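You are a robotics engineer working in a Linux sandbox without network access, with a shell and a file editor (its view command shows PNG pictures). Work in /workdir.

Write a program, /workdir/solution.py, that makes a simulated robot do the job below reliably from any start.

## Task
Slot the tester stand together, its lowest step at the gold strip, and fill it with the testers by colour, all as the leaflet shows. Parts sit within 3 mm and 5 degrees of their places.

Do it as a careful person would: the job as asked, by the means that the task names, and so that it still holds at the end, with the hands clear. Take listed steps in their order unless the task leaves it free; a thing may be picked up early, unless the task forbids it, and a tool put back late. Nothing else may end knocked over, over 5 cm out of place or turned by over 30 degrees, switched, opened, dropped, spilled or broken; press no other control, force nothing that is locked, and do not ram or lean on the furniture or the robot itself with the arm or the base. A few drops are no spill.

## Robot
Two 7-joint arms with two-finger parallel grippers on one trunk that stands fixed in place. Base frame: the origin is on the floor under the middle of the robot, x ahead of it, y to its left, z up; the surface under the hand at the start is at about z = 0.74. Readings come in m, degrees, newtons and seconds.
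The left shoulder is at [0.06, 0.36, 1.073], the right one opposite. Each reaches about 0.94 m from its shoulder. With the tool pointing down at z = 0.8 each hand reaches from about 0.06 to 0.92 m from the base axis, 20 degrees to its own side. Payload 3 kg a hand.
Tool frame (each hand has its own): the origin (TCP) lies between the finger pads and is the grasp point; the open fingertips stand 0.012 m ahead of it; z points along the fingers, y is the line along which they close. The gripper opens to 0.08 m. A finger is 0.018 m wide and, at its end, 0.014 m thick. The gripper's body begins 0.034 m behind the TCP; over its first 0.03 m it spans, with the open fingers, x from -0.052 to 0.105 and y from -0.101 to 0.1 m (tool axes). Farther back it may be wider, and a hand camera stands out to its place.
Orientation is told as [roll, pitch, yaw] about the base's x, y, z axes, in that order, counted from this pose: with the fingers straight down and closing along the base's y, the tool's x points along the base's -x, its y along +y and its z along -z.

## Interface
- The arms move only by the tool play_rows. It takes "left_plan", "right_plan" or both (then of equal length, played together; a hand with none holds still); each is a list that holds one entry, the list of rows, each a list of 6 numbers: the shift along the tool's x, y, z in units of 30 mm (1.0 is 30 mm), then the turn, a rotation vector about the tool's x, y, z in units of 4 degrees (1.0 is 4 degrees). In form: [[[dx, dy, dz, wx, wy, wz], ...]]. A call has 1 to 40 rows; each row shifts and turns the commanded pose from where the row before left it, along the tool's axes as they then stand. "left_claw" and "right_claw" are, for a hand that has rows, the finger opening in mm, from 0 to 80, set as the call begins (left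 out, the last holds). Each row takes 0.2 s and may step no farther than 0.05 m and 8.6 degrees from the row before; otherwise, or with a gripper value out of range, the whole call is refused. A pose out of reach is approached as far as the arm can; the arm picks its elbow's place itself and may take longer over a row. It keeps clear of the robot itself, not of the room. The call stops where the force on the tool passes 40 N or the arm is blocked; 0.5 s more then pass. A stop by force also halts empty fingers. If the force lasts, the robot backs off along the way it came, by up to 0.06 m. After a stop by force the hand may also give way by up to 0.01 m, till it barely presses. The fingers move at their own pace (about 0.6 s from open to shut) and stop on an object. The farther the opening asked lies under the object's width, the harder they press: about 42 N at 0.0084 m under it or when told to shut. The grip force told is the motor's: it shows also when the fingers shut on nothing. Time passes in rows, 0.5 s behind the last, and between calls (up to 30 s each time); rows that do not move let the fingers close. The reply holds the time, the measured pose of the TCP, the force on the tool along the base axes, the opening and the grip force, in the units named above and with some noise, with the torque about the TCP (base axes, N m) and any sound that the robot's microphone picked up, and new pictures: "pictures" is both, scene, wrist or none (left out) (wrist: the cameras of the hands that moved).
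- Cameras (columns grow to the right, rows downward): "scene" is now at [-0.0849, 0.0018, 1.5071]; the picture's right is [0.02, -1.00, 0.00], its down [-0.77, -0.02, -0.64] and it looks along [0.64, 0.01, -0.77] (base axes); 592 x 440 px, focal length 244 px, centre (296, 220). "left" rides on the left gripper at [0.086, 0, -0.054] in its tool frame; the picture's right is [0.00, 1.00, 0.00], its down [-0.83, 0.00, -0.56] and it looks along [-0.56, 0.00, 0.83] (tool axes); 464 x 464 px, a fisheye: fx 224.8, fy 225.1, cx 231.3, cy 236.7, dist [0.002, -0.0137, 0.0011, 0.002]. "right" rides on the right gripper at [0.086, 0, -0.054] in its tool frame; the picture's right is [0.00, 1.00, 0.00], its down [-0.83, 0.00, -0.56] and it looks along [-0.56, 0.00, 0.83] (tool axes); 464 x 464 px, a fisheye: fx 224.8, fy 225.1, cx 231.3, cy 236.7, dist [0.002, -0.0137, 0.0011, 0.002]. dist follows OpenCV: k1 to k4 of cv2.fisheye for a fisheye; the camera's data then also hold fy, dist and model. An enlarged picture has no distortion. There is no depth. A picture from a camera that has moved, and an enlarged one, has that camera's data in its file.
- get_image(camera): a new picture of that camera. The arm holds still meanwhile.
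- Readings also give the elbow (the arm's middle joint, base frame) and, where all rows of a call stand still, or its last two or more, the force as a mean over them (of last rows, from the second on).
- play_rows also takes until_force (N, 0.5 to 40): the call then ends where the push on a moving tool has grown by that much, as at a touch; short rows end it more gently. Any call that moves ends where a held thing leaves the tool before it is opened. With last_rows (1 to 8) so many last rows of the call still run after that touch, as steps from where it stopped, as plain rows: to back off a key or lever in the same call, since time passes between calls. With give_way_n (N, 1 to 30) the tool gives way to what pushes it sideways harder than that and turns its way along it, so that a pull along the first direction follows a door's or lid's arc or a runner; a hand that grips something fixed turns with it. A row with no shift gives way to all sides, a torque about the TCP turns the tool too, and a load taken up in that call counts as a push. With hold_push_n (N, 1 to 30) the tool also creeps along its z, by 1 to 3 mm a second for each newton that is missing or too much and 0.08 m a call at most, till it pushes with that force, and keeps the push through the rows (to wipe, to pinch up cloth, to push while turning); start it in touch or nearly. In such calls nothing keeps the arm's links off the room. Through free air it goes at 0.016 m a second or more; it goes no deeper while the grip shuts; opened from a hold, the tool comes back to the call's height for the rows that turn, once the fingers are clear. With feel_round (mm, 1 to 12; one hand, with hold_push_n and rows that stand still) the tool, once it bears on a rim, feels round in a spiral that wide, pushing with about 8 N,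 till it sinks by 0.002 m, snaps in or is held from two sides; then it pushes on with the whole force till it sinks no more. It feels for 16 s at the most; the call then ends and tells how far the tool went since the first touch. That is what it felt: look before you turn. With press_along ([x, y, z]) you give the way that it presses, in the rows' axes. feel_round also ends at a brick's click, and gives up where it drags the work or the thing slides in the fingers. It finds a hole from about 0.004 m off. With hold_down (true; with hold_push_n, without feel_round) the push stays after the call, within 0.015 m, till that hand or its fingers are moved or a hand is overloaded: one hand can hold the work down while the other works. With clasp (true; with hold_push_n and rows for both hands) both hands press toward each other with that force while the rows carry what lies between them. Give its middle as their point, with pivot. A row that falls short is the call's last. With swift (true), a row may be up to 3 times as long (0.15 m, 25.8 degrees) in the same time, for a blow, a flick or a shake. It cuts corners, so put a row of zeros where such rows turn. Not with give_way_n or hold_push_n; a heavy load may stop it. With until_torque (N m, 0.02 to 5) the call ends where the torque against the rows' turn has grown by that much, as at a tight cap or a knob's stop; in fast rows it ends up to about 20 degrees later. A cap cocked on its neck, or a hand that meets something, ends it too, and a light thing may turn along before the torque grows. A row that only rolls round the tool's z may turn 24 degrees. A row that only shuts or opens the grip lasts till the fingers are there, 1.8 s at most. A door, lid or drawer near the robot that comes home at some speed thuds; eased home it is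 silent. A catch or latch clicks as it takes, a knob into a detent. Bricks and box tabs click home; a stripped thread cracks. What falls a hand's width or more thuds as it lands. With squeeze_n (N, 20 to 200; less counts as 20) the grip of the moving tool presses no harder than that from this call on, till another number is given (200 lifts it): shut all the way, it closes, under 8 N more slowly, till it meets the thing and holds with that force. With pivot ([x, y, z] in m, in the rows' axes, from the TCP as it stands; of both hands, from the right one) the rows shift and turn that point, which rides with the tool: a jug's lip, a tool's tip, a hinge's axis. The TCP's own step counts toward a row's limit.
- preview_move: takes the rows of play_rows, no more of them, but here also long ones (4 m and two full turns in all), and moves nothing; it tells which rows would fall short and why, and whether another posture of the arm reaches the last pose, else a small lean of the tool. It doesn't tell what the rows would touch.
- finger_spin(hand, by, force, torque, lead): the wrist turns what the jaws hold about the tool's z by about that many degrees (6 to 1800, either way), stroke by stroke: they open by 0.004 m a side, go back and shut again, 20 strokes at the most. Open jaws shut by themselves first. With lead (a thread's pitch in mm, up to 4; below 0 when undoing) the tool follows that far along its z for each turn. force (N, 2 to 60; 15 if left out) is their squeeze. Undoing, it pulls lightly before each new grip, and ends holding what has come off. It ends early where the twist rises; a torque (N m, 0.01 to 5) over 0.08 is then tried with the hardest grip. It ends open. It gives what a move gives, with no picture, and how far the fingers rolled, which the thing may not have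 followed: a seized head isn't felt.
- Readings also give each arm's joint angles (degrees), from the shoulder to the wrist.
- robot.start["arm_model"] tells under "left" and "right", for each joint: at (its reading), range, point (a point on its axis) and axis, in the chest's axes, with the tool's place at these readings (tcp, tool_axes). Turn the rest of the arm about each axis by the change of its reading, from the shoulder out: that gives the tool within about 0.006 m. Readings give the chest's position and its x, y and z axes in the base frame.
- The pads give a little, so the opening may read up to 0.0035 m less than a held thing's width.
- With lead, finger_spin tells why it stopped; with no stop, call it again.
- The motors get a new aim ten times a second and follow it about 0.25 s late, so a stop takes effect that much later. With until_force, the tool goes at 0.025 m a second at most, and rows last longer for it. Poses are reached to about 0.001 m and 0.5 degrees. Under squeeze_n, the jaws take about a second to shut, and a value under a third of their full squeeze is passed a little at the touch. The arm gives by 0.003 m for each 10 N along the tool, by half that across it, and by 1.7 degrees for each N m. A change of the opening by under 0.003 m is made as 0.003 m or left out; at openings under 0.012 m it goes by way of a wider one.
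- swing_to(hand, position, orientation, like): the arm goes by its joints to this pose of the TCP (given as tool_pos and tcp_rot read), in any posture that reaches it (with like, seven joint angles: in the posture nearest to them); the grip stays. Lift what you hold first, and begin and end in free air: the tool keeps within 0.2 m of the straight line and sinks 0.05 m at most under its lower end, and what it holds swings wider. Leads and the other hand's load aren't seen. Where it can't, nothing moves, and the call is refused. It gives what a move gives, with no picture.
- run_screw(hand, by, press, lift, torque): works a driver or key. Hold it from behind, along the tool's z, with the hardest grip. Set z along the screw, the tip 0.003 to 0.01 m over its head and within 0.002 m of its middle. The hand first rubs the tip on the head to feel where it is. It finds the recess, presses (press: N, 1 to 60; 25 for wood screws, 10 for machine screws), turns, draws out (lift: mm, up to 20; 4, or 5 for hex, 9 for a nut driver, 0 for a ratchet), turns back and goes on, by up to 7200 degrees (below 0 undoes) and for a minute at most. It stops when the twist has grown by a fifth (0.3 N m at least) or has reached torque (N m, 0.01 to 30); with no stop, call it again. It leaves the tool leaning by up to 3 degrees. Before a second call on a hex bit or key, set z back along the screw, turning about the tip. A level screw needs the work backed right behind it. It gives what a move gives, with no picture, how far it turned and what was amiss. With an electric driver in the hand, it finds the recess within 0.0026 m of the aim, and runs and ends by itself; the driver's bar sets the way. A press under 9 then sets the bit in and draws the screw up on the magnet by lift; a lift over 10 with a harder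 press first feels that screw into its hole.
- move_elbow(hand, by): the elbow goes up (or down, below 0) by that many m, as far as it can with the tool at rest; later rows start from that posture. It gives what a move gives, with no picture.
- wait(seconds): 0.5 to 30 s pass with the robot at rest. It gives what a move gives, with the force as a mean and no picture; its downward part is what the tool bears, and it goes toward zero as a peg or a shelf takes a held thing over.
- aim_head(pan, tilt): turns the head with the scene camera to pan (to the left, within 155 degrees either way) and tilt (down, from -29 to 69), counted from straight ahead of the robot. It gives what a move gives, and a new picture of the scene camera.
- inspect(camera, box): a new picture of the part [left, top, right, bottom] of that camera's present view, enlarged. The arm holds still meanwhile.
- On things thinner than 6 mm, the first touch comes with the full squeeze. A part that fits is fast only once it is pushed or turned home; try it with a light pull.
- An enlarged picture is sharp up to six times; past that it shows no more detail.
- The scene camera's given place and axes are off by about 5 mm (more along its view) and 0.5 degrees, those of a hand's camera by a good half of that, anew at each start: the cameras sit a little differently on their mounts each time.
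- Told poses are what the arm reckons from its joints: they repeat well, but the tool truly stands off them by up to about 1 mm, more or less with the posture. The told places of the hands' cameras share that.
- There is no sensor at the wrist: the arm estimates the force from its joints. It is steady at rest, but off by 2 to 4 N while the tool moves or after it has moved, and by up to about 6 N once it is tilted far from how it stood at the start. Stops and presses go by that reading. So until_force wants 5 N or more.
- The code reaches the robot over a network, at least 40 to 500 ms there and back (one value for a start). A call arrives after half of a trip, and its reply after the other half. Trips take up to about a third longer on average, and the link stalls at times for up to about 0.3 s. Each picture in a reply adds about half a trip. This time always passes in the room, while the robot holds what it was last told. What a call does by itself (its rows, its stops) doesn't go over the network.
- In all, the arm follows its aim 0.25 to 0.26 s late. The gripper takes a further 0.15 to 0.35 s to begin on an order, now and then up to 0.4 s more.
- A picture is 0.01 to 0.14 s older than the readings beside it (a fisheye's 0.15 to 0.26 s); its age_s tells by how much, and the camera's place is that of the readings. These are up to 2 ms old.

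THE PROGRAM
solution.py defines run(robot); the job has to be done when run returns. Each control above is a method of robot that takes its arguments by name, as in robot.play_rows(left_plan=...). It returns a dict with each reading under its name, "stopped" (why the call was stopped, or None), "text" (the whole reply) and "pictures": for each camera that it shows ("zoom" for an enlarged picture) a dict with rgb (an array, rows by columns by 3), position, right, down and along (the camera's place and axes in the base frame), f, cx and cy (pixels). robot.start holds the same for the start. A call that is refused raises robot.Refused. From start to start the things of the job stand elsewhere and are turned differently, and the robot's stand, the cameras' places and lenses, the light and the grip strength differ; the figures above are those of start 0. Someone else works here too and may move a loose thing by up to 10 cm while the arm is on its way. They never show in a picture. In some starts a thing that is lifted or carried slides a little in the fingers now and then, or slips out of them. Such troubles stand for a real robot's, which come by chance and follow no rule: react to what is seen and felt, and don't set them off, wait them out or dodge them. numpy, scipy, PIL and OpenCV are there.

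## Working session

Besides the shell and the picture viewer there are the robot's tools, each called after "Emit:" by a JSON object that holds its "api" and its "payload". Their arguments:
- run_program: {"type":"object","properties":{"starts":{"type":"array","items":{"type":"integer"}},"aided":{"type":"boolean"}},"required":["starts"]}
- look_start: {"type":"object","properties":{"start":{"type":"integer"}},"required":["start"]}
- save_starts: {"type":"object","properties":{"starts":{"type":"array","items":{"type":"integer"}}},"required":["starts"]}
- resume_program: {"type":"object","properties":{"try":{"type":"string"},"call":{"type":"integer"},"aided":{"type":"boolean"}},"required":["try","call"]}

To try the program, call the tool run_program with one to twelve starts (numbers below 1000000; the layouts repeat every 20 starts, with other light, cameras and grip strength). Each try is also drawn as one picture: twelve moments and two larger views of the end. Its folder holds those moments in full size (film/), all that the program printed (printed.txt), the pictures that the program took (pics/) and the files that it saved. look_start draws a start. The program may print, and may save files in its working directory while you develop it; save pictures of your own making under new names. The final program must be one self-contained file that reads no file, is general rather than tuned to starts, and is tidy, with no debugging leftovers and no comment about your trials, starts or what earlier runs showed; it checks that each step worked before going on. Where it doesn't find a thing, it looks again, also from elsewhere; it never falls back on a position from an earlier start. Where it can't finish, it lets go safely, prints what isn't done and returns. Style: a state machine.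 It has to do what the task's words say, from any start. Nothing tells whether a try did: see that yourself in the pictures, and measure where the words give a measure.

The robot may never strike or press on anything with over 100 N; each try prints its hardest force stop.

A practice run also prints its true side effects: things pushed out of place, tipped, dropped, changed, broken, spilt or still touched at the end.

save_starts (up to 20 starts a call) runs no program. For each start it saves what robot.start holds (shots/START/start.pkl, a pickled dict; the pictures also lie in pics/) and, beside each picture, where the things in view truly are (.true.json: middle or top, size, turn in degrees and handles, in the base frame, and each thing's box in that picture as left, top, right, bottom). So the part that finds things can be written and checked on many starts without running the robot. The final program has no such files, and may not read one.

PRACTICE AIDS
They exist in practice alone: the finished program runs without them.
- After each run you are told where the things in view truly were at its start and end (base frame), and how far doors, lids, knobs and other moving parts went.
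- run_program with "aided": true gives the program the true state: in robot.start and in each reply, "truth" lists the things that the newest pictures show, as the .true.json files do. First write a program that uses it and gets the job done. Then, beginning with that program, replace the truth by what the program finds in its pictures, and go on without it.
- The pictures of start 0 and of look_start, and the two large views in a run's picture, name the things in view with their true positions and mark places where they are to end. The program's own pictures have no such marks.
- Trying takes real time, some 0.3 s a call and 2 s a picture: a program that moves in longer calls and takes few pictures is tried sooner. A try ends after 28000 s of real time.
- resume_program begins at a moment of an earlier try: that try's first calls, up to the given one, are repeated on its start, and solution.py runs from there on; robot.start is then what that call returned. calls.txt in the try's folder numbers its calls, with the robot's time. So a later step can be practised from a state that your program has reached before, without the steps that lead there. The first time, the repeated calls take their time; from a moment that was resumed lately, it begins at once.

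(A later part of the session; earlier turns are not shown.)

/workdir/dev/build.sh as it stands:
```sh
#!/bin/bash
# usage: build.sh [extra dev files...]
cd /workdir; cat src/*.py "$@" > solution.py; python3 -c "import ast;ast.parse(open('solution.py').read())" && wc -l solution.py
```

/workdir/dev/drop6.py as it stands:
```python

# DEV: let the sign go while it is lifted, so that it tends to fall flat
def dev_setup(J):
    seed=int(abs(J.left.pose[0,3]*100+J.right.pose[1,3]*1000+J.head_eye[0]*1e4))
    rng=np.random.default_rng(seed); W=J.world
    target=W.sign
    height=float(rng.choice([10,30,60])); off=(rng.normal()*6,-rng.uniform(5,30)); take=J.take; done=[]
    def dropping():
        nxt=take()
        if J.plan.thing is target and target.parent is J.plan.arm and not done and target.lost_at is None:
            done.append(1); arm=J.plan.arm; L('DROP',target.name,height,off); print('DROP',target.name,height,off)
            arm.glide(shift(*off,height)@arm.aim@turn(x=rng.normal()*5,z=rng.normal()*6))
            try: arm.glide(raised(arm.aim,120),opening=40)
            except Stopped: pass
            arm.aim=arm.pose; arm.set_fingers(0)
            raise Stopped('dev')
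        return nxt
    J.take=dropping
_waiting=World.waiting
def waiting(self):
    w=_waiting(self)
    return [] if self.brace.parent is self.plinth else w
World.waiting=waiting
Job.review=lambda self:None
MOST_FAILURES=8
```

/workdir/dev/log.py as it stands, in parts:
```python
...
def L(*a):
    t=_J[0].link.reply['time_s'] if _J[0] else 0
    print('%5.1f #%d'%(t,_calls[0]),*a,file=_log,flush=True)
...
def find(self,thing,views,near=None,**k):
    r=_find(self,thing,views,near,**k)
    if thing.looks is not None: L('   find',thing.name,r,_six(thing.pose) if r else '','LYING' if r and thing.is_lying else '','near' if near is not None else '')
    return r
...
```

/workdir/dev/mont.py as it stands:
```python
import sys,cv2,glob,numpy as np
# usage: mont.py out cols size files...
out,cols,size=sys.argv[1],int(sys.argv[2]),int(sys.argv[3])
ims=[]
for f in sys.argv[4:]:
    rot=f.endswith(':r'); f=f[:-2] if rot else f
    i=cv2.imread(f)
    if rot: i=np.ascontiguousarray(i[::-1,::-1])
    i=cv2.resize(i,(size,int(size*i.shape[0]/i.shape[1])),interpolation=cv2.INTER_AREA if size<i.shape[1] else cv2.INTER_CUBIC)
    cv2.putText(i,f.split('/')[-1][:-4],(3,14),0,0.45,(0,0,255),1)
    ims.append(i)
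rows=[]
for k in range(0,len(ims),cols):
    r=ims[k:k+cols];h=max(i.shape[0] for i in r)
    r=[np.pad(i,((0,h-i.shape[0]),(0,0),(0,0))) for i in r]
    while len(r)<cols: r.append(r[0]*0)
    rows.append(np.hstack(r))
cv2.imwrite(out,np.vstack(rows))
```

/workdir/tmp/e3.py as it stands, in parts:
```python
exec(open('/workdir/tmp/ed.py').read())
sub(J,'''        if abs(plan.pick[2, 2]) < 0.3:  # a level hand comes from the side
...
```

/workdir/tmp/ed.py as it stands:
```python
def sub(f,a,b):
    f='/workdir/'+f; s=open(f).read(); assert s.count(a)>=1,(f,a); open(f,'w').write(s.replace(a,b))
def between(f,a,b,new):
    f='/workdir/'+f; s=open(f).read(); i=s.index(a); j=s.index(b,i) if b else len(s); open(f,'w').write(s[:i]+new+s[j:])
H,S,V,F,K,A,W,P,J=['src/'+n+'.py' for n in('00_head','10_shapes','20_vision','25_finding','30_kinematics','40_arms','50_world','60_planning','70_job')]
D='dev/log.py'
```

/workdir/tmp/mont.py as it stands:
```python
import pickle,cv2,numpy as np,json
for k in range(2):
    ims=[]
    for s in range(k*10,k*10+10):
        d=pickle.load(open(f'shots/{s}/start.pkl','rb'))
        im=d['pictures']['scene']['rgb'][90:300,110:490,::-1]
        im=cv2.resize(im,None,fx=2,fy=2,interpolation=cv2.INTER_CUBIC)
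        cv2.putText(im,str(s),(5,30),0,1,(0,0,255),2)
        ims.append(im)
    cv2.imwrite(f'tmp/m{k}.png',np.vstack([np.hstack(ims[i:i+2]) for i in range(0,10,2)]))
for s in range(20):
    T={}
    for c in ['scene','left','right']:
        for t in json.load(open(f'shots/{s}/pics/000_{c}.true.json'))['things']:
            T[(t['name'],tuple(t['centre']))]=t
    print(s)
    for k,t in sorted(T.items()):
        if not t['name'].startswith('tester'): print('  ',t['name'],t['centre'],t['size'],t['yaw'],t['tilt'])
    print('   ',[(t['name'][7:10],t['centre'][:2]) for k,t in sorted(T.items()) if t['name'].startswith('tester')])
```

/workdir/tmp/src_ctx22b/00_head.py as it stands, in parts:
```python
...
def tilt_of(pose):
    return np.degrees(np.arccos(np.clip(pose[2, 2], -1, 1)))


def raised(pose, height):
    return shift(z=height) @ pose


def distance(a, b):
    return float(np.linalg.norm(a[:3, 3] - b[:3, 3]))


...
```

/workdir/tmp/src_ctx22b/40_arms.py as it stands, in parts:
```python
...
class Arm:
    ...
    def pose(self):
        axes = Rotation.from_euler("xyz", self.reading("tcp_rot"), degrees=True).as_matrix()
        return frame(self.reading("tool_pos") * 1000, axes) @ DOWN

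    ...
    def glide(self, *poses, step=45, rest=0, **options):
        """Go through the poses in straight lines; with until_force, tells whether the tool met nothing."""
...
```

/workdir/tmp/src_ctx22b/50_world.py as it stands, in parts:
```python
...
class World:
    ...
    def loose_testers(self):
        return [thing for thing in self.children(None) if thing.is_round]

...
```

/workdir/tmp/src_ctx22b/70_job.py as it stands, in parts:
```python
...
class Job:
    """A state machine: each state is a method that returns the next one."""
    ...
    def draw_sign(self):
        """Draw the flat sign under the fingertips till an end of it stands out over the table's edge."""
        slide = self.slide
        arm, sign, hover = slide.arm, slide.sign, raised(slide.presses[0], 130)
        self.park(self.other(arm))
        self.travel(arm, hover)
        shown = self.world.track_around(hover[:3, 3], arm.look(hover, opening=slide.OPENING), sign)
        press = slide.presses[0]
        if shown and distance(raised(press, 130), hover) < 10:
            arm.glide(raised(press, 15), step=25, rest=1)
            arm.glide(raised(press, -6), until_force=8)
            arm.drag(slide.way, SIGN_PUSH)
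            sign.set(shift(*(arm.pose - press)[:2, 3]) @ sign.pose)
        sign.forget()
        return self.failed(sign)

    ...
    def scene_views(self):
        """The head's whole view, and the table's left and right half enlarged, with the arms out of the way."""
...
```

Emit:
{"api": "run_program", "payload": {"starts": [13,16,18,1,3,6,7,22], "aided": true}}

```text
start 13: the program ran to its end; ended at 467 s after 253 calls; force stops 1, the hardest at 40 N; side effects: stand sign is still touched; picture: runs/085_start13/film.png
truly, at the start (base frame, m): stand plinth middle [0.71, -0.075, 0.753], turned -81.0 degrees; stepped cheek middle [0.722, -0.32, 0.82], turned -6.0 degrees; stepped cheek middle [0.717, -0.37, 0.82], turned -6.0 degrees; cross brace middle [0.711, -0.419, 0.766], turned -6.0 degrees; header sign middle [0.706, -0.469, 0.801], turned -6.0 degrees; tester pot middle [0.512, -0.014, 0.76], turned 21.0 degrees; tester pot middle [0.497, 0.091, 0.76], turned 13.0 degrees; tester pot middle [0.5, -0.361, 0.76], turned 24.0 degrees; pot shelf middle [0.663, 0.244, 0.746], turned 15.0 degrees; tester dropper middle [0.505, 0.246, 0.784], turned -178.0 degrees; tester dropper middle [0.5, -0.433, 0.784], turned -113.0 degrees; tester dropper middle [0.493, 0.176, 0.784], turned 131.0 degrees; tester dropper middle [0.441, 0.119, 0.784], turned -85.0 degrees; bottle shelf middle [0.691, 0.127, 0.746], turned -3.0 degrees; tester spray middle [0.462, -0.263, 0.784], turned 93.0 degrees; tester spray middle [0.478, -0.142, 0.784], turned 78.0 degrees
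truly, at the end (base frame, m): stand plinth middle [0.696, -0.074, 0.753], turned -80.0 degrees; stepped cheek middle [0.683, 0.033, 0.826], turned 10.0 degrees; stepped cheek middle [0.719, -0.18, 0.826], turned 10.0 degrees; cross brace middle [0.705, -0.073, 0.797], turned 100.0 degrees; header sign middle [0.403, 0.561, 1.104], turned 138.0 degrees; tester pot middle [0.512, -0.014, 0.76], turned 21.0 degrees; tester pot middle [0.497, 0.091, 0.76], turned 13.0 degrees; tester pot middle [0.5, -0.361, 0.76], turned 24.0 degrees; pot shelf middle [0.663, 0.244, 0.746], turned 15.0 degrees; tester dropper middle [0.505, 0.246, 0.784], turned -178.0 degrees; tester dropper middle [0.5, -0.433, 0.784], turned -113.0 degrees; tester dropper middle [0.493, 0.176, 0.784], turned 131.0 degrees; tester dropper middle [0.441, 0.119, 0.784], turned -85.0 degrees; bottle shelf middle [0.691, 0.127, 0.746], turned -3.0 degrees; tester spray middle [0.462, -0.263, 0.784], turned 93.0 degrees; tester spray middle [0.478, -0.142, 0.784], turned 78.0 degrees
DROP header sign 10.0 (13.344344642660044, -9.184885786638592)

start 16: the program ran to its end; ended at 837 s after 402 calls; force stops 0; side effects: stand sign is still touched; picture: runs/085_start16/film.png
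truly, at the start (base frame, m): stand plinth middle [0.768, 0.037, 0.753], turned -180.0 degrees; stepped cheek middle [0.704, -0.121, 0.82], turned -2.0 degrees; stepped cheek middle [0.702, -0.171, 0.82], turned -2.0 degrees; cross brace middle [0.701, -0.22, 0.766], turned -2.0 degrees; header sign middle [0.699, -0.27, 0.801], turned -2.0 degrees; tester pot middle [0.556, -0.395, 0.76], turned 82.0 degrees; tester pot middle [0.468, 0.466, 0.76], turned 118.0 degrees; tester pot middle [0.484, -0.215, 0.76], turned -113.0 degrees; pot shelf middle [0.619, 0.316, 0.746], turned 4.0 degrees; tester dropper middle [0.459, 0.318, 0.784], turned 90.0 degrees; tester dropper middle [0.754, -0.406, 0.784], turned 74.0 degrees; tester dropper middle [0.524, -0.011, 0.784], turned -178.0 degrees; tester dropper middle [0.464, -0.329, 0.784], turned -68.0 degrees; bottle shelf middle [0.658, 0.207, 0.746], turned 6.0 degrees; tester spray middle [0.578, 0.064, 0.784], turned -34.0 degrees; tester spray middle [0.579, -0.045, 0.784], turned 157.0 degrees
truly, at the end (base frame, m): stand plinth middle [0.69, 0.037, 0.753], turned 179.0 degrees; stepped cheek middle [0.798, 0.029, 0.826], turned -91.0 degrees; stepped cheek middle [0.582, 0.035, 0.826], turned -91.0 degrees; cross brace middle [0.689, 0.027, 0.797], turned -1.0 degrees; header sign middle [0.396, -0.567, 1.039], turned 42.0 degrees; tester pot middle [0.445, 0.001, 0.76], turned -5.0 degrees; tester pot middle [0.468, 0.466, 0.76], turned 118.0 degrees; tester pot middle [0.484, -0.215, 0.76], turned -113.0 degrees; pot shelf middle [0.619, 0.316, 0.746], turned 4.0 degrees; tester dropper middle [0.459, 0.318, 0.784], turned 90.0 degrees; tester dropper middle [0.754, -0.406, 0.784], turned 74.0 degrees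; tester dropper middle [0.495, 0.575, 0.784], turned -88.0 degrees; tester dropper middle [0.424, -0.338, 0.784], turned -101.0 degrees; bottle shelf middle [0.658, 0.207, 0.746], turned 6.0 degrees; tester spray middle [0.446, 0.226, 0.784], turned -139.0 degrees; tester spray middle [0.471, 0.1, 0.784], turned -98.0 degrees
DROP header sign 30.0 (6.893072347316534, -5.146670807768384)

start 18: the program ran to its end; ended at 339 s after 208 calls; force stops 0; side effects: stand sign is still touched; picture: runs/085_start18/film.png
truly, at the start (base frame, m): stand plinth middle [0.611, 0.053, 0.753], turned -91.0 degrees; stepped cheek middle [0.599, -0.161, 0.82], turned 5.0 degrees; stepped cheek middle [0.603, -0.211, 0.82], turned 5.0 degrees; cross brace middle [0.607, -0.261, 0.766], turned 5.0 degrees; header sign middle [0.612, -0.31, 0.801], turned 5.0 degrees; tester pot middle [0.379, -0.019, 0.76], turned -38.0 degrees; tester pot middle [0.425, 0.202, 0.76], turned -33.0 degrees; tester pot middle [0.393, -0.205, 0.76], turned -125.0 degrees; pot shelf middle [0.603, 0.349, 0.746], turned 2.0 degrees; tester dropper middle [0.358, 0.268, 0.784], turned 36.0 degrees; tester dropper middle [0.458, -0.38, 0.784], turned 132.0 degrees; tester dropper middle [0.425, 0.341, 0.784], turned 88.0 degrees; tester dropper middle [0.374, -0.113, 0.784], turned 41.0 degrees; bottle shelf middle [0.613, 0.259, 0.746], turned 0.0 degrees; tester spray middle [0.441, 0.28, 0.784], turned 103.0 degrees; tester spray middle [0.37, 0.127, 0.784], turned 140.0 degrees
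truly, at the end (base frame, m): stand plinth middle [0.611, 0.053, 0.753], turned -91.0 degrees; stepped cheek middle [0.617, 0.161, 0.826], turned -1.0 degrees; stepped cheek middle [0.615, -0.055, 0.826], turned -1.0 degrees; cross brace middle [0.621, 0.053, 0.797], turned -90.0 degrees; header sign middle [0.396, -0.567, 1.037], turned 43.0 degrees; tester pot middle [0.379, -0.019, 0.76], turned -38.0 degrees; tester pot middle [0.425, 0.202, 0.76], turned -33.0 degrees; tester pot middle [0.393, -0.205, 0.76], turned -125.0 degrees; pot shelf middle [0.603, 0.349, 0.746], turned 2.0 degrees; tester dropper middle [0.358, 0.268, 0.784], turned 36.0 degrees; tester dropper middle [0.396, -0.325, 0.784], turned -168.0 degrees; tester dropper middle [0.425, 0.341, 0.784], turned 88.0 degrees; tester dropper middle [0.374, -0.113, 0.784], turned 41.0 degrees; bottle shelf middle [0.613, 0.259, 0.746], turned 0.0 degrees; tester spray middle [0.441, 0.28, 0.784], turned 103.0 degrees; tester spray middle [0.37, 0.127, 0.784], turned 140.0 degrees
DROP header sign 30.0 (-7.5445240025978, -5.7454361611179126)

start 1: the program ran to its end; ended at 414 s after 243 calls; force stops 0; side effects: stand sign is still touched; picture: runs/085_start1/film.png
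truly, at the start (base frame, m): stand plinth middle [0.722, 0.112, 0.753], turned -92.0 degrees; stepped cheek middle [0.706, -0.13, 0.82], turned 16.0 degrees; stepped cheek middle [0.719, -0.178, 0.82], turned 16.0 degrees; cross brace middle [0.733, -0.226, 0.766], turned 16.0 degrees; header sign middle [0.747, -0.274, 0.801], turned 16.0 degrees; tester pot middle [0.528, 0.037, 0.76], turned -57.0 degrees; tester pot middle [0.433, 0.261, 0.76], turned 125.0 degrees; tester pot middle [0.461, -0.334, 0.76], turned -69.0 degrees; pot shelf middle [0.695, 0.416, 0.746], turned 1.0 degrees; tester dropper middle [0.779, 0.581, 0.784], turned -26.0 degrees; tester dropper middle [0.5, -0.138, 0.784], turned -74.0 degrees; tester dropper middle [0.473, -0.027, 0.784], turned -34.0 degrees; tester dropper middle [0.423, 0.359, 0.784], turned 79.0 degrees; bottle shelf middle [0.691, 0.311, 0.746], turned 2.0 degrees; tester spray middle [0.615, 0.581, 0.784], turned 174.0 degrees; tester spray middle [0.441, -0.208, 0.784], turned -9.0 degrees
truly, at the end (base frame, m): stand plinth middle [0.651, 0.111, 0.753], turned -90.0 degrees; stepped cheek middle [0.656, 0.218, 0.826], turned 0.0 degrees; stepped cheek middle [0.657, 0.002, 0.826], turned 0.0 degrees; cross brace middle [0.662, 0.11, 0.797], turned 90.0 degrees; header sign middle [0.403, 0.561, 1.104], turned 138.0 degrees; tester pot middle [0.445, 0.126, 0.76], turned -161.0 degrees; tester pot middle [0.433, 0.261, 0.76], turned 125.0 degrees; tester pot middle [0.461, -0.334, 0.76], turned -69.0 degrees; pot shelf middle [0.695, 0.416, 0.746], turned 1.0 degrees; tester dropper middle [0.779, 0.581, 0.784], turned -26.0 degrees; tester dropper middle [0.5, -0.138, 0.784], turned -74.0 degrees; tester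 dropper middle [0.473, -0.027, 0.784], turned -34.0 degrees; tester dropper middle [0.423, 0.359, 0.784], turned 79.0 degrees; bottle shelf middle [0.691, 0.311, 0.746], turned 2.0 degrees; tester spray middle [0.615, 0.581, 0.784], turned 174.0 degrees; tester spray middle [0.441, -0.208, 0.784], turned -9.0 degrees
DROP header sign 30.0 (5.195003585373632, -27.02216730322977)

start 3: the program ran to its end; ended at 557 s after 255 calls; force stops 0; side effects: stand sign is still touched; picture: runs/085_start3/film.png
truly, at the start (base frame, m): stand plinth middle [0.606, 0.054, 0.753], turned 82.0 degrees; stepped cheek middle [0.585, -0.135, 0.82], turned 0.0 degrees; stepped cheek middle [0.585, -0.185, 0.82], turned 0.0 degrees; cross brace middle [0.585, -0.235, 0.766], turned 0.0 degrees; header sign middle [0.585, -0.285, 0.801], turned 0.0 degrees; tester pot middle [0.366, -0.243, 0.76], turned 164.0 degrees; tester pot middle [0.414, 0.079, 0.76], turned 178.0 degrees; tester pot middle [0.397, -0.157, 0.76], turned -120.0 degrees; pot shelf middle [0.578, 0.356, 0.746], turned -2.0 degrees; tester dropper middle [0.402, 0.309, 0.784], turned -134.0 degrees; tester dropper middle [0.412, -0.337, 0.784], turned -33.0 degrees; tester dropper middle [0.361, -0.091, 0.784], turned -93.0 degrees; tester dropper middle [0.431, -0.042, 0.784], turned 69.0 degrees; bottle shelf middle [0.566, 0.257, 0.746], turned -4.0 degrees; tester spray middle [0.409, 0.016, 0.784], turned 133.0 degrees; tester spray middle [0.624, -0.36, 0.784], turned -44.0 degrees
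truly, at the end (base frame, m): stand plinth middle [0.607, 0.054, 0.753], turned 83.0 degrees; stepped cheek middle [0.589, -0.053, 0.826], turned 173.0 degrees; stepped cheek middle [0.616, 0.162, 0.826], turned 173.0 degrees; cross brace middle [0.598, 0.055, 0.797], turned -97.0 degrees; header sign middle [0.396, -0.568, 1.04], turned 42.0 degrees; tester pot middle [0.366, -0.243, 0.76], turned 164.0 degrees; tester pot middle [0.414, 0.079, 0.76], turned 178.0 degrees; tester pot middle [0.397, -0.157, 0.76], turned -120.0 degrees; pot shelf middle [0.578, 0.356, 0.746], turned -2.0 degrees; tester dropper middle [0.402, 0.309, 0.784], turned -134.0 degrees; tester dropper middle [0.644, -0.576, 0.784], turned 147.0 degrees; tester dropper middle [0.361, -0.091, 0.784], turned -93.0 degrees; tester dropper middle [0.431, -0.042, 0.784], turned 69.0 degrees; bottle shelf middle [0.566, 0.257, 0.746], turned -4.0 degrees; tester spray middle [0.409, 0.016, 0.784], turned 133.0 degrees; tester spray middle [0.542, -0.497, 0.754], turned -3.0 degrees
DROP header sign 10.0 (-7.684337020852279, -25.566021753473624)

start 6: the program ran to its end; ended at 407 s after 237 calls; force stops 0; side effects: stand sign is still touched; picture: runs/085_start6/film.png
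truly, at the start (base frame, m): stand plinth middle [0.676, -0.07, 0.753], turned -176.0 degrees; stepped cheek middle [0.596, -0.249, 0.82], turned 5.0 degrees; stepped cheek middle [0.601, -0.299, 0.82], turned 5.0 degrees; cross brace middle [0.605, -0.349, 0.766], turned 5.0 degrees; header sign middle [0.609, -0.399, 0.801], turned 5.0 degrees; tester pot middle [0.314, -0.109, 0.76], turned -36.0 degrees; tester pot middle [0.423, 0.025, 0.76], turned -53.0 degrees; tester pot middle [0.343, -0.305, 0.76], turned 130.0 degrees; pot shelf middle [0.504, 0.468, 0.746], turned 178.0 degrees; tester dropper middle [0.353, 0.165, 0.784], turned 56.0 degrees; tester dropper middle [0.549, -0.478, 0.784], turned -56.0 degrees; tester dropper middle [0.367, 0.335, 0.784], turned 57.0 degrees; tester dropper middle [0.385, -0.162, 0.784], turned 161.0 degrees; bottle shelf middle [0.532, 0.187, 0.746], turned 13.0 degrees; tester spray middle [0.566, 0.097, 0.784], turned 72.0 degrees; tester spray middle [0.391, -0.048, 0.784], turned -102.0 degrees
truly, at the end (base frame, m): stand plinth middle [0.658, -0.056, 0.753], turned -176.0 degrees; stepped cheek middle [0.766, -0.053, 0.826], turned -86.0 degrees; stepped cheek middle [0.551, -0.069, 0.826], turned -86.0 degrees; cross brace middle [0.659, -0.066, 0.797], turned -176.0 degrees; header sign middle [0.403, 0.561, 1.104], turned 138.0 degrees; tester pot middle [0.314, -0.109, 0.76], turned -36.0 degrees; tester pot middle [0.423, 0.025, 0.76], turned -53.0 degrees; tester pot middle [0.343, -0.305, 0.76], turned 130.0 degrees; pot shelf middle [0.504, 0.468, 0.746], turned 178.0 degrees; tester dropper middle [0.353, 0.165, 0.784], turned 56.0 degrees; tester dropper middle [0.397, -0.376, 0.784], turned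 47.0 degrees; tester dropper middle [0.367, 0.335, 0.784], turned 57.0 degrees; tester dropper middle [0.385, -0.162, 0.784], turned 161.0 degrees; bottle shelf middle [0.532, 0.187, 0.746], turned 13.0 degrees; tester spray middle [0.566, 0.097, 0.784], turned 72.0 degrees; tester spray middle [0.391, -0.048, 0.784], turned -102.0 degrees
DROP header sign 30.0 (6.854312684403172, -22.01277548176854)

start 7: the program ran to its end; ended at 454 s after 266 calls; force stops 1, the hardest at 40 N; side effects: stand sign is still touched; picture: runs/085_start7/film.png
truly, at the start (base frame, m): stand plinth middle [0.738, 0.064, 0.753], turned -105.0 degrees; stepped cheek middle [0.807, -0.163, 0.82], turned -4.0 degrees; stepped cheek middle [0.803, -0.213, 0.82], turned -4.0 degrees; cross brace middle [0.8, -0.262, 0.766], turned -4.0 degrees; header sign middle [0.796, -0.312, 0.801], turned -4.0 degrees; tester pot middle [0.512, -0.166, 0.76], turned -174.0 degrees; tester pot middle [0.62, 0.466, 0.76], turned 97.0 degrees; tester pot middle [0.597, -0.199, 0.76], turned 18.0 degrees; pot shelf middle [0.695, 0.359, 0.746], turned 3.0 degrees; tester dropper middle [0.515, 0.023, 0.784], turned 33.0 degrees; tester dropper middle [0.479, -0.316, 0.784], turned -100.0 degrees; tester dropper middle [0.5, 0.399, 0.784], turned -58.0 degrees; tester dropper middle [0.499, -0.058, 0.784], turned 74.0 degrees; bottle shelf middle [0.719, 0.279, 0.746], turned -2.0 degrees; tester spray middle [0.481, 0.275, 0.784], turned 23.0 degrees; tester spray middle [0.496, 0.189, 0.784], turned 140.0 degrees
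truly, at the end (base frame, m): stand plinth middle [0.678, 0.042, 0.753], turned -104.0 degrees; stepped cheek middle [0.709, 0.146, 0.826], turned -14.0 degrees; stepped cheek middle [0.657, -0.064, 0.826], turned -14.0 degrees; cross brace middle [0.688, 0.04, 0.797], turned 76.0 degrees; header sign middle [0.403, 0.561, 1.103], turned 138.0 degrees; tester pot middle [0.512, -0.166, 0.76], turned -174.0 degrees; tester pot middle [0.62, 0.466, 0.76], turned 97.0 degrees; tester pot middle [0.597, -0.199, 0.76], turned 18.0 degrees; pot shelf middle [0.695, 0.359, 0.746], turned 3.0 degrees; tester dropper middle [0.515, 0.023, 0.784], turned 33.0 degrees; tester dropper middle [0.479, -0.316, 0.784], turned -100.0 degrees; tester dropper middle [0.5, 0.399, 0.784], turned -58.0 degrees; tester dropper middle [0.499, -0.058, 0.784], turned 74.0 degrees; bottle shelf middle [0.719, 0.279, 0.746], turned -2.0 degrees; tester spray middle [0.481, 0.275, 0.784], turned 23.0 degrees; tester spray middle [0.496, 0.189, 0.784], turned 140.0 degrees
DROP header sign 60.0 (-2.104615613623068, -25.81316275755503)

start 22: the program ran to its end; ended at 368 s after 215 calls; force stops 0; side effects: tester mist purple broken; stand sign is still touched; picture: runs/085_start22/film.png
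truly, at the start (base frame, m): stand plinth middle [0.591, 0.016, 0.753], turned -101.0 degrees; stepped cheek middle [0.59, -0.181, 0.82], turned 2.0 degrees; stepped cheek middle [0.592, -0.231, 0.82], turned 2.0 degrees; cross brace middle [0.594, -0.281, 0.766], turned 2.0 degrees; header sign middle [0.596, -0.331, 0.801], turned 2.0 degrees; tester pot middle [0.433, -0.407, 0.76], turned -12.0 degrees; tester pot middle [0.34, 0.242, 0.76], turned -74.0 degrees; tester pot middle [0.373, -0.21, 0.76], turned 105.0 degrees; pot shelf middle [0.589, 0.322, 0.746], turned -1.0 degrees; tester dropper middle [0.413, 0.209, 0.784], turned -92.0 degrees; tester dropper middle [0.642, -0.395, 0.784], turned -61.0 degrees; tester dropper middle [0.346, -0.117, 0.784], turned 28.0 degrees; tester dropper middle [0.413, -0.121, 0.784], turned 5.0 degrees; bottle shelf middle [0.589, 0.222, 0.746], turned 2.0 degrees; tester spray middle [0.41, -0.046, 0.784], turned -177.0 degrees; tester spray middle [0.513, -0.436, 0.784], turned -116.0 degrees
truly, at the end (base frame, m): stand plinth middle [0.591, 0.016, 0.753], turned -101.0 degrees; stepped cheek middle [0.617, 0.121, 0.826], turned -11.0 degrees; stepped cheek middle [0.574, -0.091, 0.826], turned -11.0 degrees; cross brace middle [0.601, 0.014, 0.797], turned -101.0 degrees; header sign middle [0.396, -0.568, 1.038], turned 42.0 degrees; tester pot middle [0.433, -0.407, 0.76], turned -12.0 degrees; tester pot middle [0.34, 0.242, 0.76], turned -74.0 degrees; tester pot middle [0.373, -0.21, 0.76], turned 105.0 degrees; pot shelf middle [0.589, 0.322, 0.746], turned -1.0 degrees; tester dropper middle [0.413, 0.209, 0.784], turned -92.0 degrees; tester dropper middle [0.552, -0.569, 0.754], turned 7.0 degrees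; tester dropper middle [0.346, -0.117, 0.784], turned 28.0 degrees; tester dropper middle [0.413, -0.121, 0.784], turned 5.0 degrees; bottle shelf middle [0.589, 0.222, 0.746], turned 2.0 degrees; tester spray middle [0.41, -0.046, 0.784], turned -177.0 degrees; tester spray middle [7.681, -11.523, -59.996], turned 129.0 degrees
DROP header sign 10.0 (-3.91493980922392, -22.920235660562884)
```

```bash
cd /workdir; rm -rf tmp/src_ctx22c; cp -r src tmp/src_ctx22c; for s in 13 7; do echo "== $s"; grep -v "fit " runs/085_start$s/log.txt | grep -E "STATE|DROP|STOP" | grep -v "as much as\|STATE choose" | grep -B3 -A3 " STOP " | cut -c1-190; done; echo == 22;  grep -v "fit " runs/085_start22/log.txt | grep -E "STATE|DROP|STOP|REFUSED" | awk '/ DROP header/{c++} c>=1' | grep -v "STATE choose" | cut -c1-150 | uniq | head -16; ls runs/085_start22/film; python3 dev/mont.py tmp/m.png 3 600 runs/085_start22/film/0[5-9]* runs/085_start22/film/10*
```

```text
== 13
292.6 #172 STATE search
309.7 #181    DROPPED header sign True [ 511.1 -694.5  743.5  -90.9    3.3   -3.1]
309.7 #181 STATE draw_sign
333.3 #185     play_ r 1 {'until_force': 8} [ 515.4 -640.6  757.7] [ 0.1  0.  85.9] F [-0.2  0.  -0.2] gap 70.2 STOP the force on the tool passed its limit at 40 N (the readings are from aft
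350.1 #198 STATE failed header sign
350.1 #198 STATE search
367.2 #207    DROPPED header sign True [ 455.3 -746.4  742.8   -0.4 -126.  -128.5]
== 7
191.1 #117 STATE search
203.5 #126    DROPPED header sign True [ 823.5 -391.1  745.7  -71.5    5.6   -5.9]
203.5 #126 STATE draw_sign
252.7 #150     play_ r 3  [ 731.  -385.4  760.9] [  0.4  24.8 -86.6] F [ 1.6 -0.9 -0.2] gap 69.8 STOP the force on the tool passed its limit at 40 N (the readings are from after the stop) st
252.7 #150 STATE recover
254.3 #151 STATE draw_sign
259.1 #154 STATE failed header sign
== 22
136.2 #78 DROP header sign 10.0 (-3.91493980922392, -22.920235660562884)
139.8 #81 STATE recover
141.5 #82 STATE failed header sign
141.5 #82 STATE search
155.5 #91    DROPPED header sign True [ 699.7 -379.9  765.7    6.2 -120.8  120. ]
155.5 #91 STATE draw_sign
181.7 #95     play_ r 1 {'until_force': 8} [ 697.7 -433.9  788.9] [ -0.2  24.9 -93.8] F [ 1.9 -1.2  1.7] gap 69.8 STOP the force on the tool changed b
261.6 #157 STATE failed header sign
261.6 #157 STATE search
275.4 #166    DROPPED header sign True [ 342.2 -551.8  740.9   88.3    6.9    7.2]
275.4 #166 STATE pinch_sign
300.8 #172 STATE take cross brace left turn 0 grip [1] seating True
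319.4 #181 STATE put cross brace left turn 0 grip [1] seating True
340.0 #193     play_ l 2 {'until_force': 9} [611.4  64.8 819.2] [   0.2  -12.3 -101.7] F [1.4 4.3 2.1] gap 5.8 STOP the force on the tool changed by a
346.4 #198 STATE failed cross brace
346.4 #198 STATE put cross brace left turn 0 grip [1] seating True
00_0s.png
01_25s.png
02_54s.png
03_82s.png
04_104s.png
05_131s.png
06_156s.png
07_208s.png
08_259s.png
09_326s.png
10_349s.png
11_368s.png
```

View /workdir/tmp/m.png

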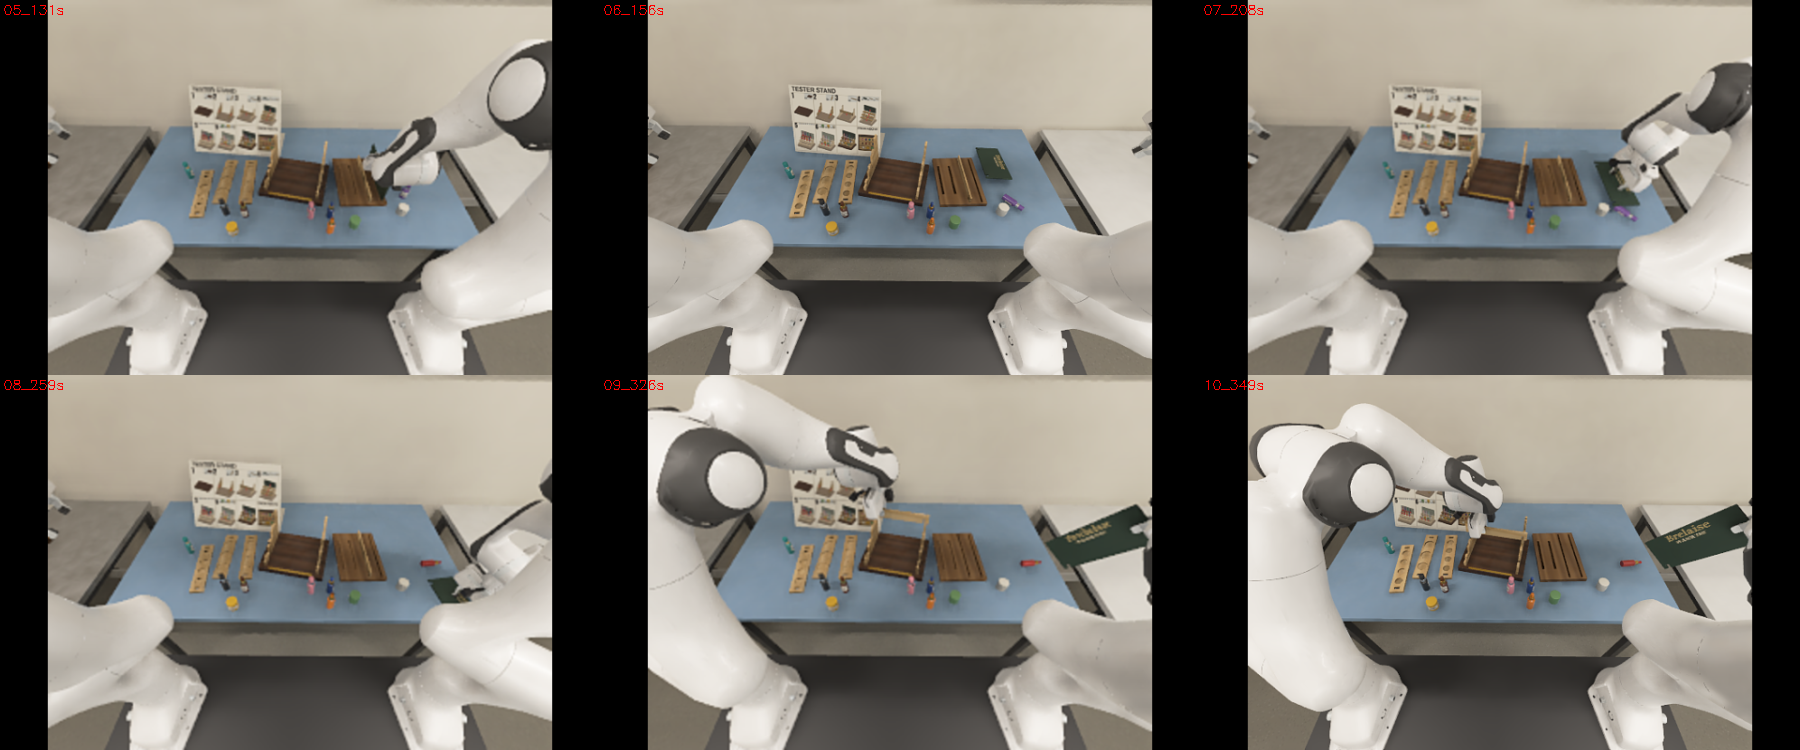

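```bash
cd /workdir; sed -n 153,168p src/70_job.py; grep -n "def look_for" -A48 src/70_job.py; grep -n "def sought" -B12 -A22 src/50_world.py; grep -n "def forget" -B1 -A8 src/50_world.py;  grep -n "def find(" -A40 src/50_world.py
```

```text
    def search(self):
        """Look for a thing that is not where it was."""
        thing = self.world.sought()
        for arm in self.arms:
            arm.glide(raised(arm.aim, max(0, TABLE_Z + SEARCH_HEIGHT - arm.aim[2, 3])))
        if not (self.look_for_dropped(thing) or self.look_for([thing])):
            thing.failures += MOST_FAILURES // 3
        return self.choose

    def relocate(self):
        """The plinth or the rack doesn't show where it was: look for both from the head."""
        world, views = self.world, self.scene_views()[1:]
        for base in (world.plinth, world.rack):
            world.find_loaded(base, views, world.measure(base, views))
        return self.failed(self.plan.thing)

492:    def look_for(self, things, from_head=True):
493-        """Look from the head and then from place after place, till the things are found; tells whether they are."""
494-        for spot in [None] * from_head + list(SEARCH_SPOTS):
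495-            if all(thing.local is not None for thing in things):
496-                break
497-            views = [self.look_at(self.arm_near(spot), spot, 0, SEARCH_HEIGHT)] if spot else self.scene_views()[1:]
498-            for thing in self.world.missing():
499-                self.world.find(thing, views, upright=thing.lost_at is None and not thing.failures)
500-        return all(thing.local is not None for thing in things)
501-
502:    def look_for_dropped(self, thing):
503-        """Look from two sides and from the head at where a thing may have landed; tells whether it is found."""
504-        for pose in self.world.landings(thing):
505-            arm = self.arm_near(pose[:2, 3])
506-            views = [self.look_at(arm, pose[:2, 3] + (0, side * 110), -side * 60, SEARCH_HEIGHT) for side in (1, -1)]
507-            self.park(arm)
508-            views.append(self.stand_view(None, [slab(-170, 170, -170, 170, TABLE_Z + 50) + (*pose[:2, 3], 0)]))
509-            if self.world.find_dropped(thing, views, pose):
510-                return True
511-        return False
512-
513-    def calibrate(self, arm):
514-        """Set a hand's camera right by looking at the plinth from three sides."""
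515-        plinth = self.world.plinth
516-        for height in (200, 230, 180):
517-            shots = [[self.look_at(arm, plinth.pose[:3, 3], arm.outward * yaw, height)] for yaw in (40, -40, -120)]
518-            correction, fit = fit_camera(shots, plinth.pose, (4, 4, 4, 0.4, 0.4, 0.4), 8, self.world.solids([plinth]))
519-            if fit.quality > 0.85:
520-                arm.camera_correction = correction
521-                plinth.set(fit.pose)
522-                return
523-            self.world.find(plinth, shots[-1])
524-
525-
526-def run(robot):
527-    Job(robot).run()
199-        return [thing for thing in self.things if thing.parent is parent and thing.local is not None]
200-
201-    def missing(self):
202-        return [thing for thing in self.things if thing.local is None]
203-
204-    def unseated(self):
205-        return [thing for thing in self.parts + self.testers if thing.parent is not self.plinth]
206-
207-    def waiting(self):
208-        """What is still to be seated, in order; a tester that was given up doesn't hold up the others."""
209-        return [thing for thing in self.unseated() if not (thing.is_round and thing.failures >= MOST_FAILURES)]
210-
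211:    def sought(self):
212-        """The thing that has to be found before the work goes on, or None: the next one, or one that was dropped."""
213-        waiting = self.waiting()
214-        return next((thing for thing in waiting if thing.local is None and (thing is waiting[0] or thing.grip)), None)
215-
216-    def held(self):
217-        return [thing for thing in self.things if isinstance(thing.parent, Arm)]
218-
219-    def note_losses(self):
220-        """Forget what has left the fingers, and a part that was found again but can't be got at."""
221-        for thing in self.held():
222-            if thing.parent.is_empty:
223-                thing.forget()
224-        for part in self.children(None) + self.children(self.rack):
225-            if part in self.parts and part.lost_at is not None and part.failures > part.lost_after + 3:
226-                part.forget()
227-
228-    def frame_of(self, root):
229-        """The root with the flat parts that it bears."""
230-        return [root] + [child for child in self.children(root) if not child.is_round]
231-
232-    def loose_testers(self):
233-        return [thing for thing in self.children(None) if thing.is_round]
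90-
91:    def forget(self):
92-        self.lost_at, self.lost_after = self.pose, self.failures
93-        self.parent = self.local = None
94-
95-    def height_over(self, pose, goal):
96-        """How far the thing at pose stands over the goal, at its worst point."""
97-        points = np.zeros((1, 3)) if self.is_round else self.shape.skin
98-        return float((apply(pose, points) - apply(goal, points))[:, 2].max())
99-
317:    def find(self, thing, views, near=None, upright=False):
318-        """Look for a thing on the table, or on its part near a pose; tells whether it was found."""
319-        if thing in self.racked:
320-            return thing.local is not None
321-        area = self.table if near is None else self.area_round(near, 150)
322-        blockers = self.solids([thing] + self.children(thing))
323-        found = thing.looks.find(views, blockers, area)
324-        if thing.fallen and not upright and (not found or found[0][0] < 0.6):
325-            found += [(0.85 * merit, pose) for merit, pose in thing.fallen.find(views, blockers, area)]
326-        if thing in self.shelves:
327-            found = [(merit, pose) for merit, pose in found if shelf_kind(views, pose) is thing.shape]
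328-        merit, pose = max(found, key=lambda item: item[0], default=(0, None))
329-        if merit < 0.3:
330-            return False
331-        thing.set(pose)
332-        if thing is self.rack:
333-            for part, (_, slot) in zip(self.racked, RACK_SLOTS):
334-                if part.local is None:
335-                    part.parent, part.local = thing, slot
336-        return True
337-
338-    def landings(self, thing):
339-        """Where to look for a part that went missing or a tester that fell, before the whole table is searched."""
340-        if thing.lost_at is None or thing.is_round and thing.grip is None:
341-            return []
342-        return [thing.lost_at] + [self.rack.pose, self.plinth.pose] * (thing in self.racked)
343-
344-    def find_dropped(self, thing, views, near):
345-        """Look for a thing near a pose, and at its seat; tells whether it was found."""
346-        seat = self.plinth.pose @ thing.seat
347-        if thing.is_round and (self.find(thing, views, near) or distance(near, seat) > 150):
348-            return thing.local is not None
349-        fit = self.measure_seated(thing, views, seat)
350-        if not thing.is_round:
351-            fit = self.measure_fallen(thing, views, near, fit)
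352-        if fit and fit.quality > 0.45:
353-            thing.set(fit.pose, self.rack if self.gap_to_rack(thing, fit.pose) < 3 else None)
354-        return thing.local is not None
355-
356-    def gap_to_rack(self, thing, pose):
357-        """How far the thing at that pose is from the rack; below 0 where it reaches into it."""
```

```bash
cd /workdir; sed -n 244,316p src/50_world.py; grep -n "def scene_views" -A14 src/70_job.py; grep -n "def stand_view" -A14 src/70_job.py; sed -n 221,250p src/70_job.py
```

```text
    def fit_group(self, members, root, views, prior, jumps=2):
        """Measure the pose of root by the edges of members, which are root itself or things that it bears."""
        shape = Shape()
        for member in members:
            shape.add(member.shape, inverse(root.pose) @ member.pose)
        level = inverse(root.pose) @ shift(*root.pose[:3, 3]) @ turn(z=yaw_of(root.pose))
        return fit_pose(shape, views, root.pose, prior, self.solids(members), level, jumps)

    def measure(self, thing, views, within=5.0):
        """Measure a thing that stands on the table, with all that it bears."""
        if thing.is_round:
            return fit_pose(thing.shape, views, thing.pose, (within, within, 0, 0, 0, 0), self.solids([thing]))
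        prior = (within, within, 0, 0, 0, 1 + within / 5)
        return self.fit_group(self.frame_of(thing), thing, views, prior, jumps=2 + (within > 10))

    def align(self, view):
        """Set a far camera right against the stand, for one picture."""
        fit = self.fit_group(self.frame_of(self.plinth), self.plinth, [view], (3, 3, 3, 0.1, 0.1, 0.2))
        if fit.quality > 0.5:
            view.pose = self.plinth.pose @ inverse(fit.pose) @ view.pose
        return view

    def measure_seat(self, thing, seat, view):
        """Where a thing's seat is, judged by the parts that take it."""
        members = thing.supports if thing.is_round else self.frame_of(self.plinth)
        fit = self.fit_group(members, self.plinth, [view], (1.2, 1.2, 1.2, 0, 0, 0.3), jumps=1)
        return (fit.pose if fit.quality > 0.4 else self.plinth.pose) @ seat

    def measure_hold(self, thing, views):
        """Measure how a thing sits in the fingers; tells whether the pictures show it there."""
        arm, blockers, best = thing.parent, self.solids([thing]), None
        if arm.is_empty:
            return False
        start, pivot = arm.pose @ thing.grasped, inverse(thing.grasped)
        for drop, slide, twist in ((0, 1.2, 0.5), (6, 5, 2), (18, 5, 2), (6, 10, 14)):
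            prior = (slide, 1, slide, 0.5, twist, 0.5)
            fit = fit_pose(thing.shape, views, raised(start, -drop), prior, blockers, pivot)
            if best is None or fit.beats(best):
                best = fit
            if best.quality > 0.85:
                break
        thing.set(best.pose, arm)
        square = thing.grip.squared(thing.local)
        if best.quality > 0.5 and (distance(best.pose, start) > 3 or angle_between(best.pose, start) > 1.5):
            thing.grasped = square
        if len(views) > 1:  # how it lies across the fingers is for the hand's own camera to tell
            across = (0, 0.8, 0, 0.2, 0, 0.2)
            fit = fit_pose(thing.shape, views[:1], arm.pose @ square, across, blockers, inverse(square), jumps=1)
            thing.set(fit.pose, arm)
        return best.quality > 0.3

    def measure_seated(self, thing, views, seat):
        """Measure a thing that should be in its seat, but may be perched on it or lean out of it."""
        blockers, half = self.solids([thing]), thing.depth / 2
        fit = fit_pose(thing.shape, views, seat, (1.5, 1.5, 3, 1, 1, 1), blockers)
        others = []
        if fit.quality < 0.85:
            others += [fit_pose(thing.shape, views, raised(seat, half), (3, 3, half, 2, 3, 1), blockers, jumps=3)]
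        if fit.quality < 0.6 and thing.is_round:
            leaning = [raised(seat, half) @ turn(*lean) for lean in circle(20, 8)]
            others += [fit_pose(thing.shape, views, start, (2, 2, 2, 5, 5, 0), blockers, jumps=3) for start in leaning]
        other = max(others, key=lambda other: other.quality, default=fit)
        return other if other.beats(fit) else fit

    def note_perched(self, things, view):
        """Count seated things as loose again where they show lifted out of their seats; tells whether any does."""
        for thing in things:
            fit = self.measure_seated(thing, [view], thing.pose)
            if fit.quality > 0.55 and not thing.is_seated_at(fit.pose):
                thing.set(fit.pose)
        return any(thing.parent is not self.plinth for thing in things)

463:    def scene_views(self):
464-        """The head's whole view, and the table's left and right half enlarged, with the arms out of the way."""
465-        for arm in self.arms:
466-            self.park(arm)
467-        whole = self.head_view()
468-        halves = [np.array([(200, y, TABLE_Z) for y in ys] + [(950, y, 900) for y in ys])
469-                  for ys in ((-20, 580), (-580, 20))]
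470-        return [whole] + [self.link.close_up("scene", whole, half) for half in halves]
471-
472-    def stand_view(self, arm, spaces, hand=()):
473-        """The stand and some sets of points, enlarged from afar by an arm's camera or (None) by the head's."""
474-        whole = arm.look() if arm else self.head_view()
475-        points = np.concatenate([*spaces, self.world.plinth.surroundings])
476-        return self.world.align(self.link.close_up(arm.side if arm else "scene", whole, points, [*hand, *whole.hand]))
477-
472:    def stand_view(self, arm, spaces, hand=()):
473-        """The stand and some sets of points, enlarged from afar by an arm's camera or (None) by the head's."""
474-        whole = arm.look() if arm else self.head_view()
475-        points = np.concatenate([*spaces, self.world.plinth.surroundings])
476-        return self.world.align(self.link.close_up(arm.side if arm else "scene", whole, points, [*hand, *whole.hand]))
477-
478-    def with_side_view(self, view, arm, thing):
479-        """An upright board is edge-on to the hand that works it: add a view from the head or the other hand."""
480-        if thing not in self.world.racked:
481-            return [view]
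482-        other, pose = self.other(arm), thing.pose
483-        eyes = {None: self.head_eye, other: other.pose[:3, 3]}
484-        looker = max(eyes, key=lambda looker: abs(unit(eyes[looker] - pose[:3, 3]) @ pose[:3, 1]))
485-        return [view, self.stand_view(looker, [thing.surroundings], arm.solids)]
486-
        """Look at the thing from close above, grip it and lift it."""
        world, plan = self.world, self.plan
        arm, thing = plan.arm, plan.thing
        self.park(self.other(arm))
        hover = self.hover_over(plan)
        self.travel(arm, hover)
        view = arm.look(hover, opening=plan.grip.opening)
        if not world.track_around(hover[:3, 3], view, thing.parent or thing):
            if thing.parent is world.rack:
                return self.relocate
            thing.forget()
            return self.failed(thing)
        stand = thing.pose
        if distance(self.hover_over(plan), hover) > 15 or not self.planner.is_clear(plan) or not self.grasp(plan):
            return self.failed(thing)
        arm.glide(raised(arm.aim, 25), step=10)
        if arm.gap < plan.grip.width - 4:  # it has slid down, and hangs by its tip
            self.let_go(plan, stand)
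            return self.failed(thing)
        return self.choose if plan.goal is None else self.put if plan.seating else self.lay_down

    def hand_over(self):
        """Pass the held part to the other hand."""
        part = self.world.held()[0]
        giver, taker, opening = part.parent, self.other(part.parent), part.grip.opening + 10
        meeting = self.planner.meeting(part)
        self.park(taker)
        self.travel(giver, meeting)
        if not self.world.measure_hold(part, self.with_side_view(giver.look(meeting), giver, part)):
            return self.failed(part)
```

```bash
cd /workdir; python3 - <<'E'
exec(open('/workdir/tmp/ed.py').read())
sub(J,'''            thing.failures += MOST_FAILURES // 3
        return self.choose

    def relocate''','''            thing.failures += MOST_FAILURES // 3
        elif thing is self.world.sign and thing.is_lying:
            return self.find_knocked
        return self.choose

    def find_knocked(self):
        """A sign that has fallen may have knocked testers over: find those near it anew."""
        world, views = self.world, self.scene_views()[1:]
        for tester in world.loose_testers():
            if distance(tester.pose, world.sign.pose) < 350:
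                world.find(tester, views)
        return self.choose

    def relocate''')
sub(J,"arm.glide(raised(press, -6), until_force=8)","arm.glide(press, until_force=8)")
E
cat > dev/knock.py <<'E'

# DEV: log the testers after find_knocked
_fk=Job.find_knocked
def find_knocked(self):
    old={t:t.pose for t in self.world.loose_testers()}
    r=_fk(self)
    for t,p in old.items():
        if distance(p,t.pose)>0: L('   KNOCK',t.name,'moved %.0f'%distance(p,t.pose),t.pose[:3,3].round(),'tilt %.0f'%tilt_of(t.pose))
    return r
Job.find_knocked=find_knocked
E
dev/build.sh dev/log.py dev/drop6.py dev/knock.py
```

```text
2561 solution.py
```

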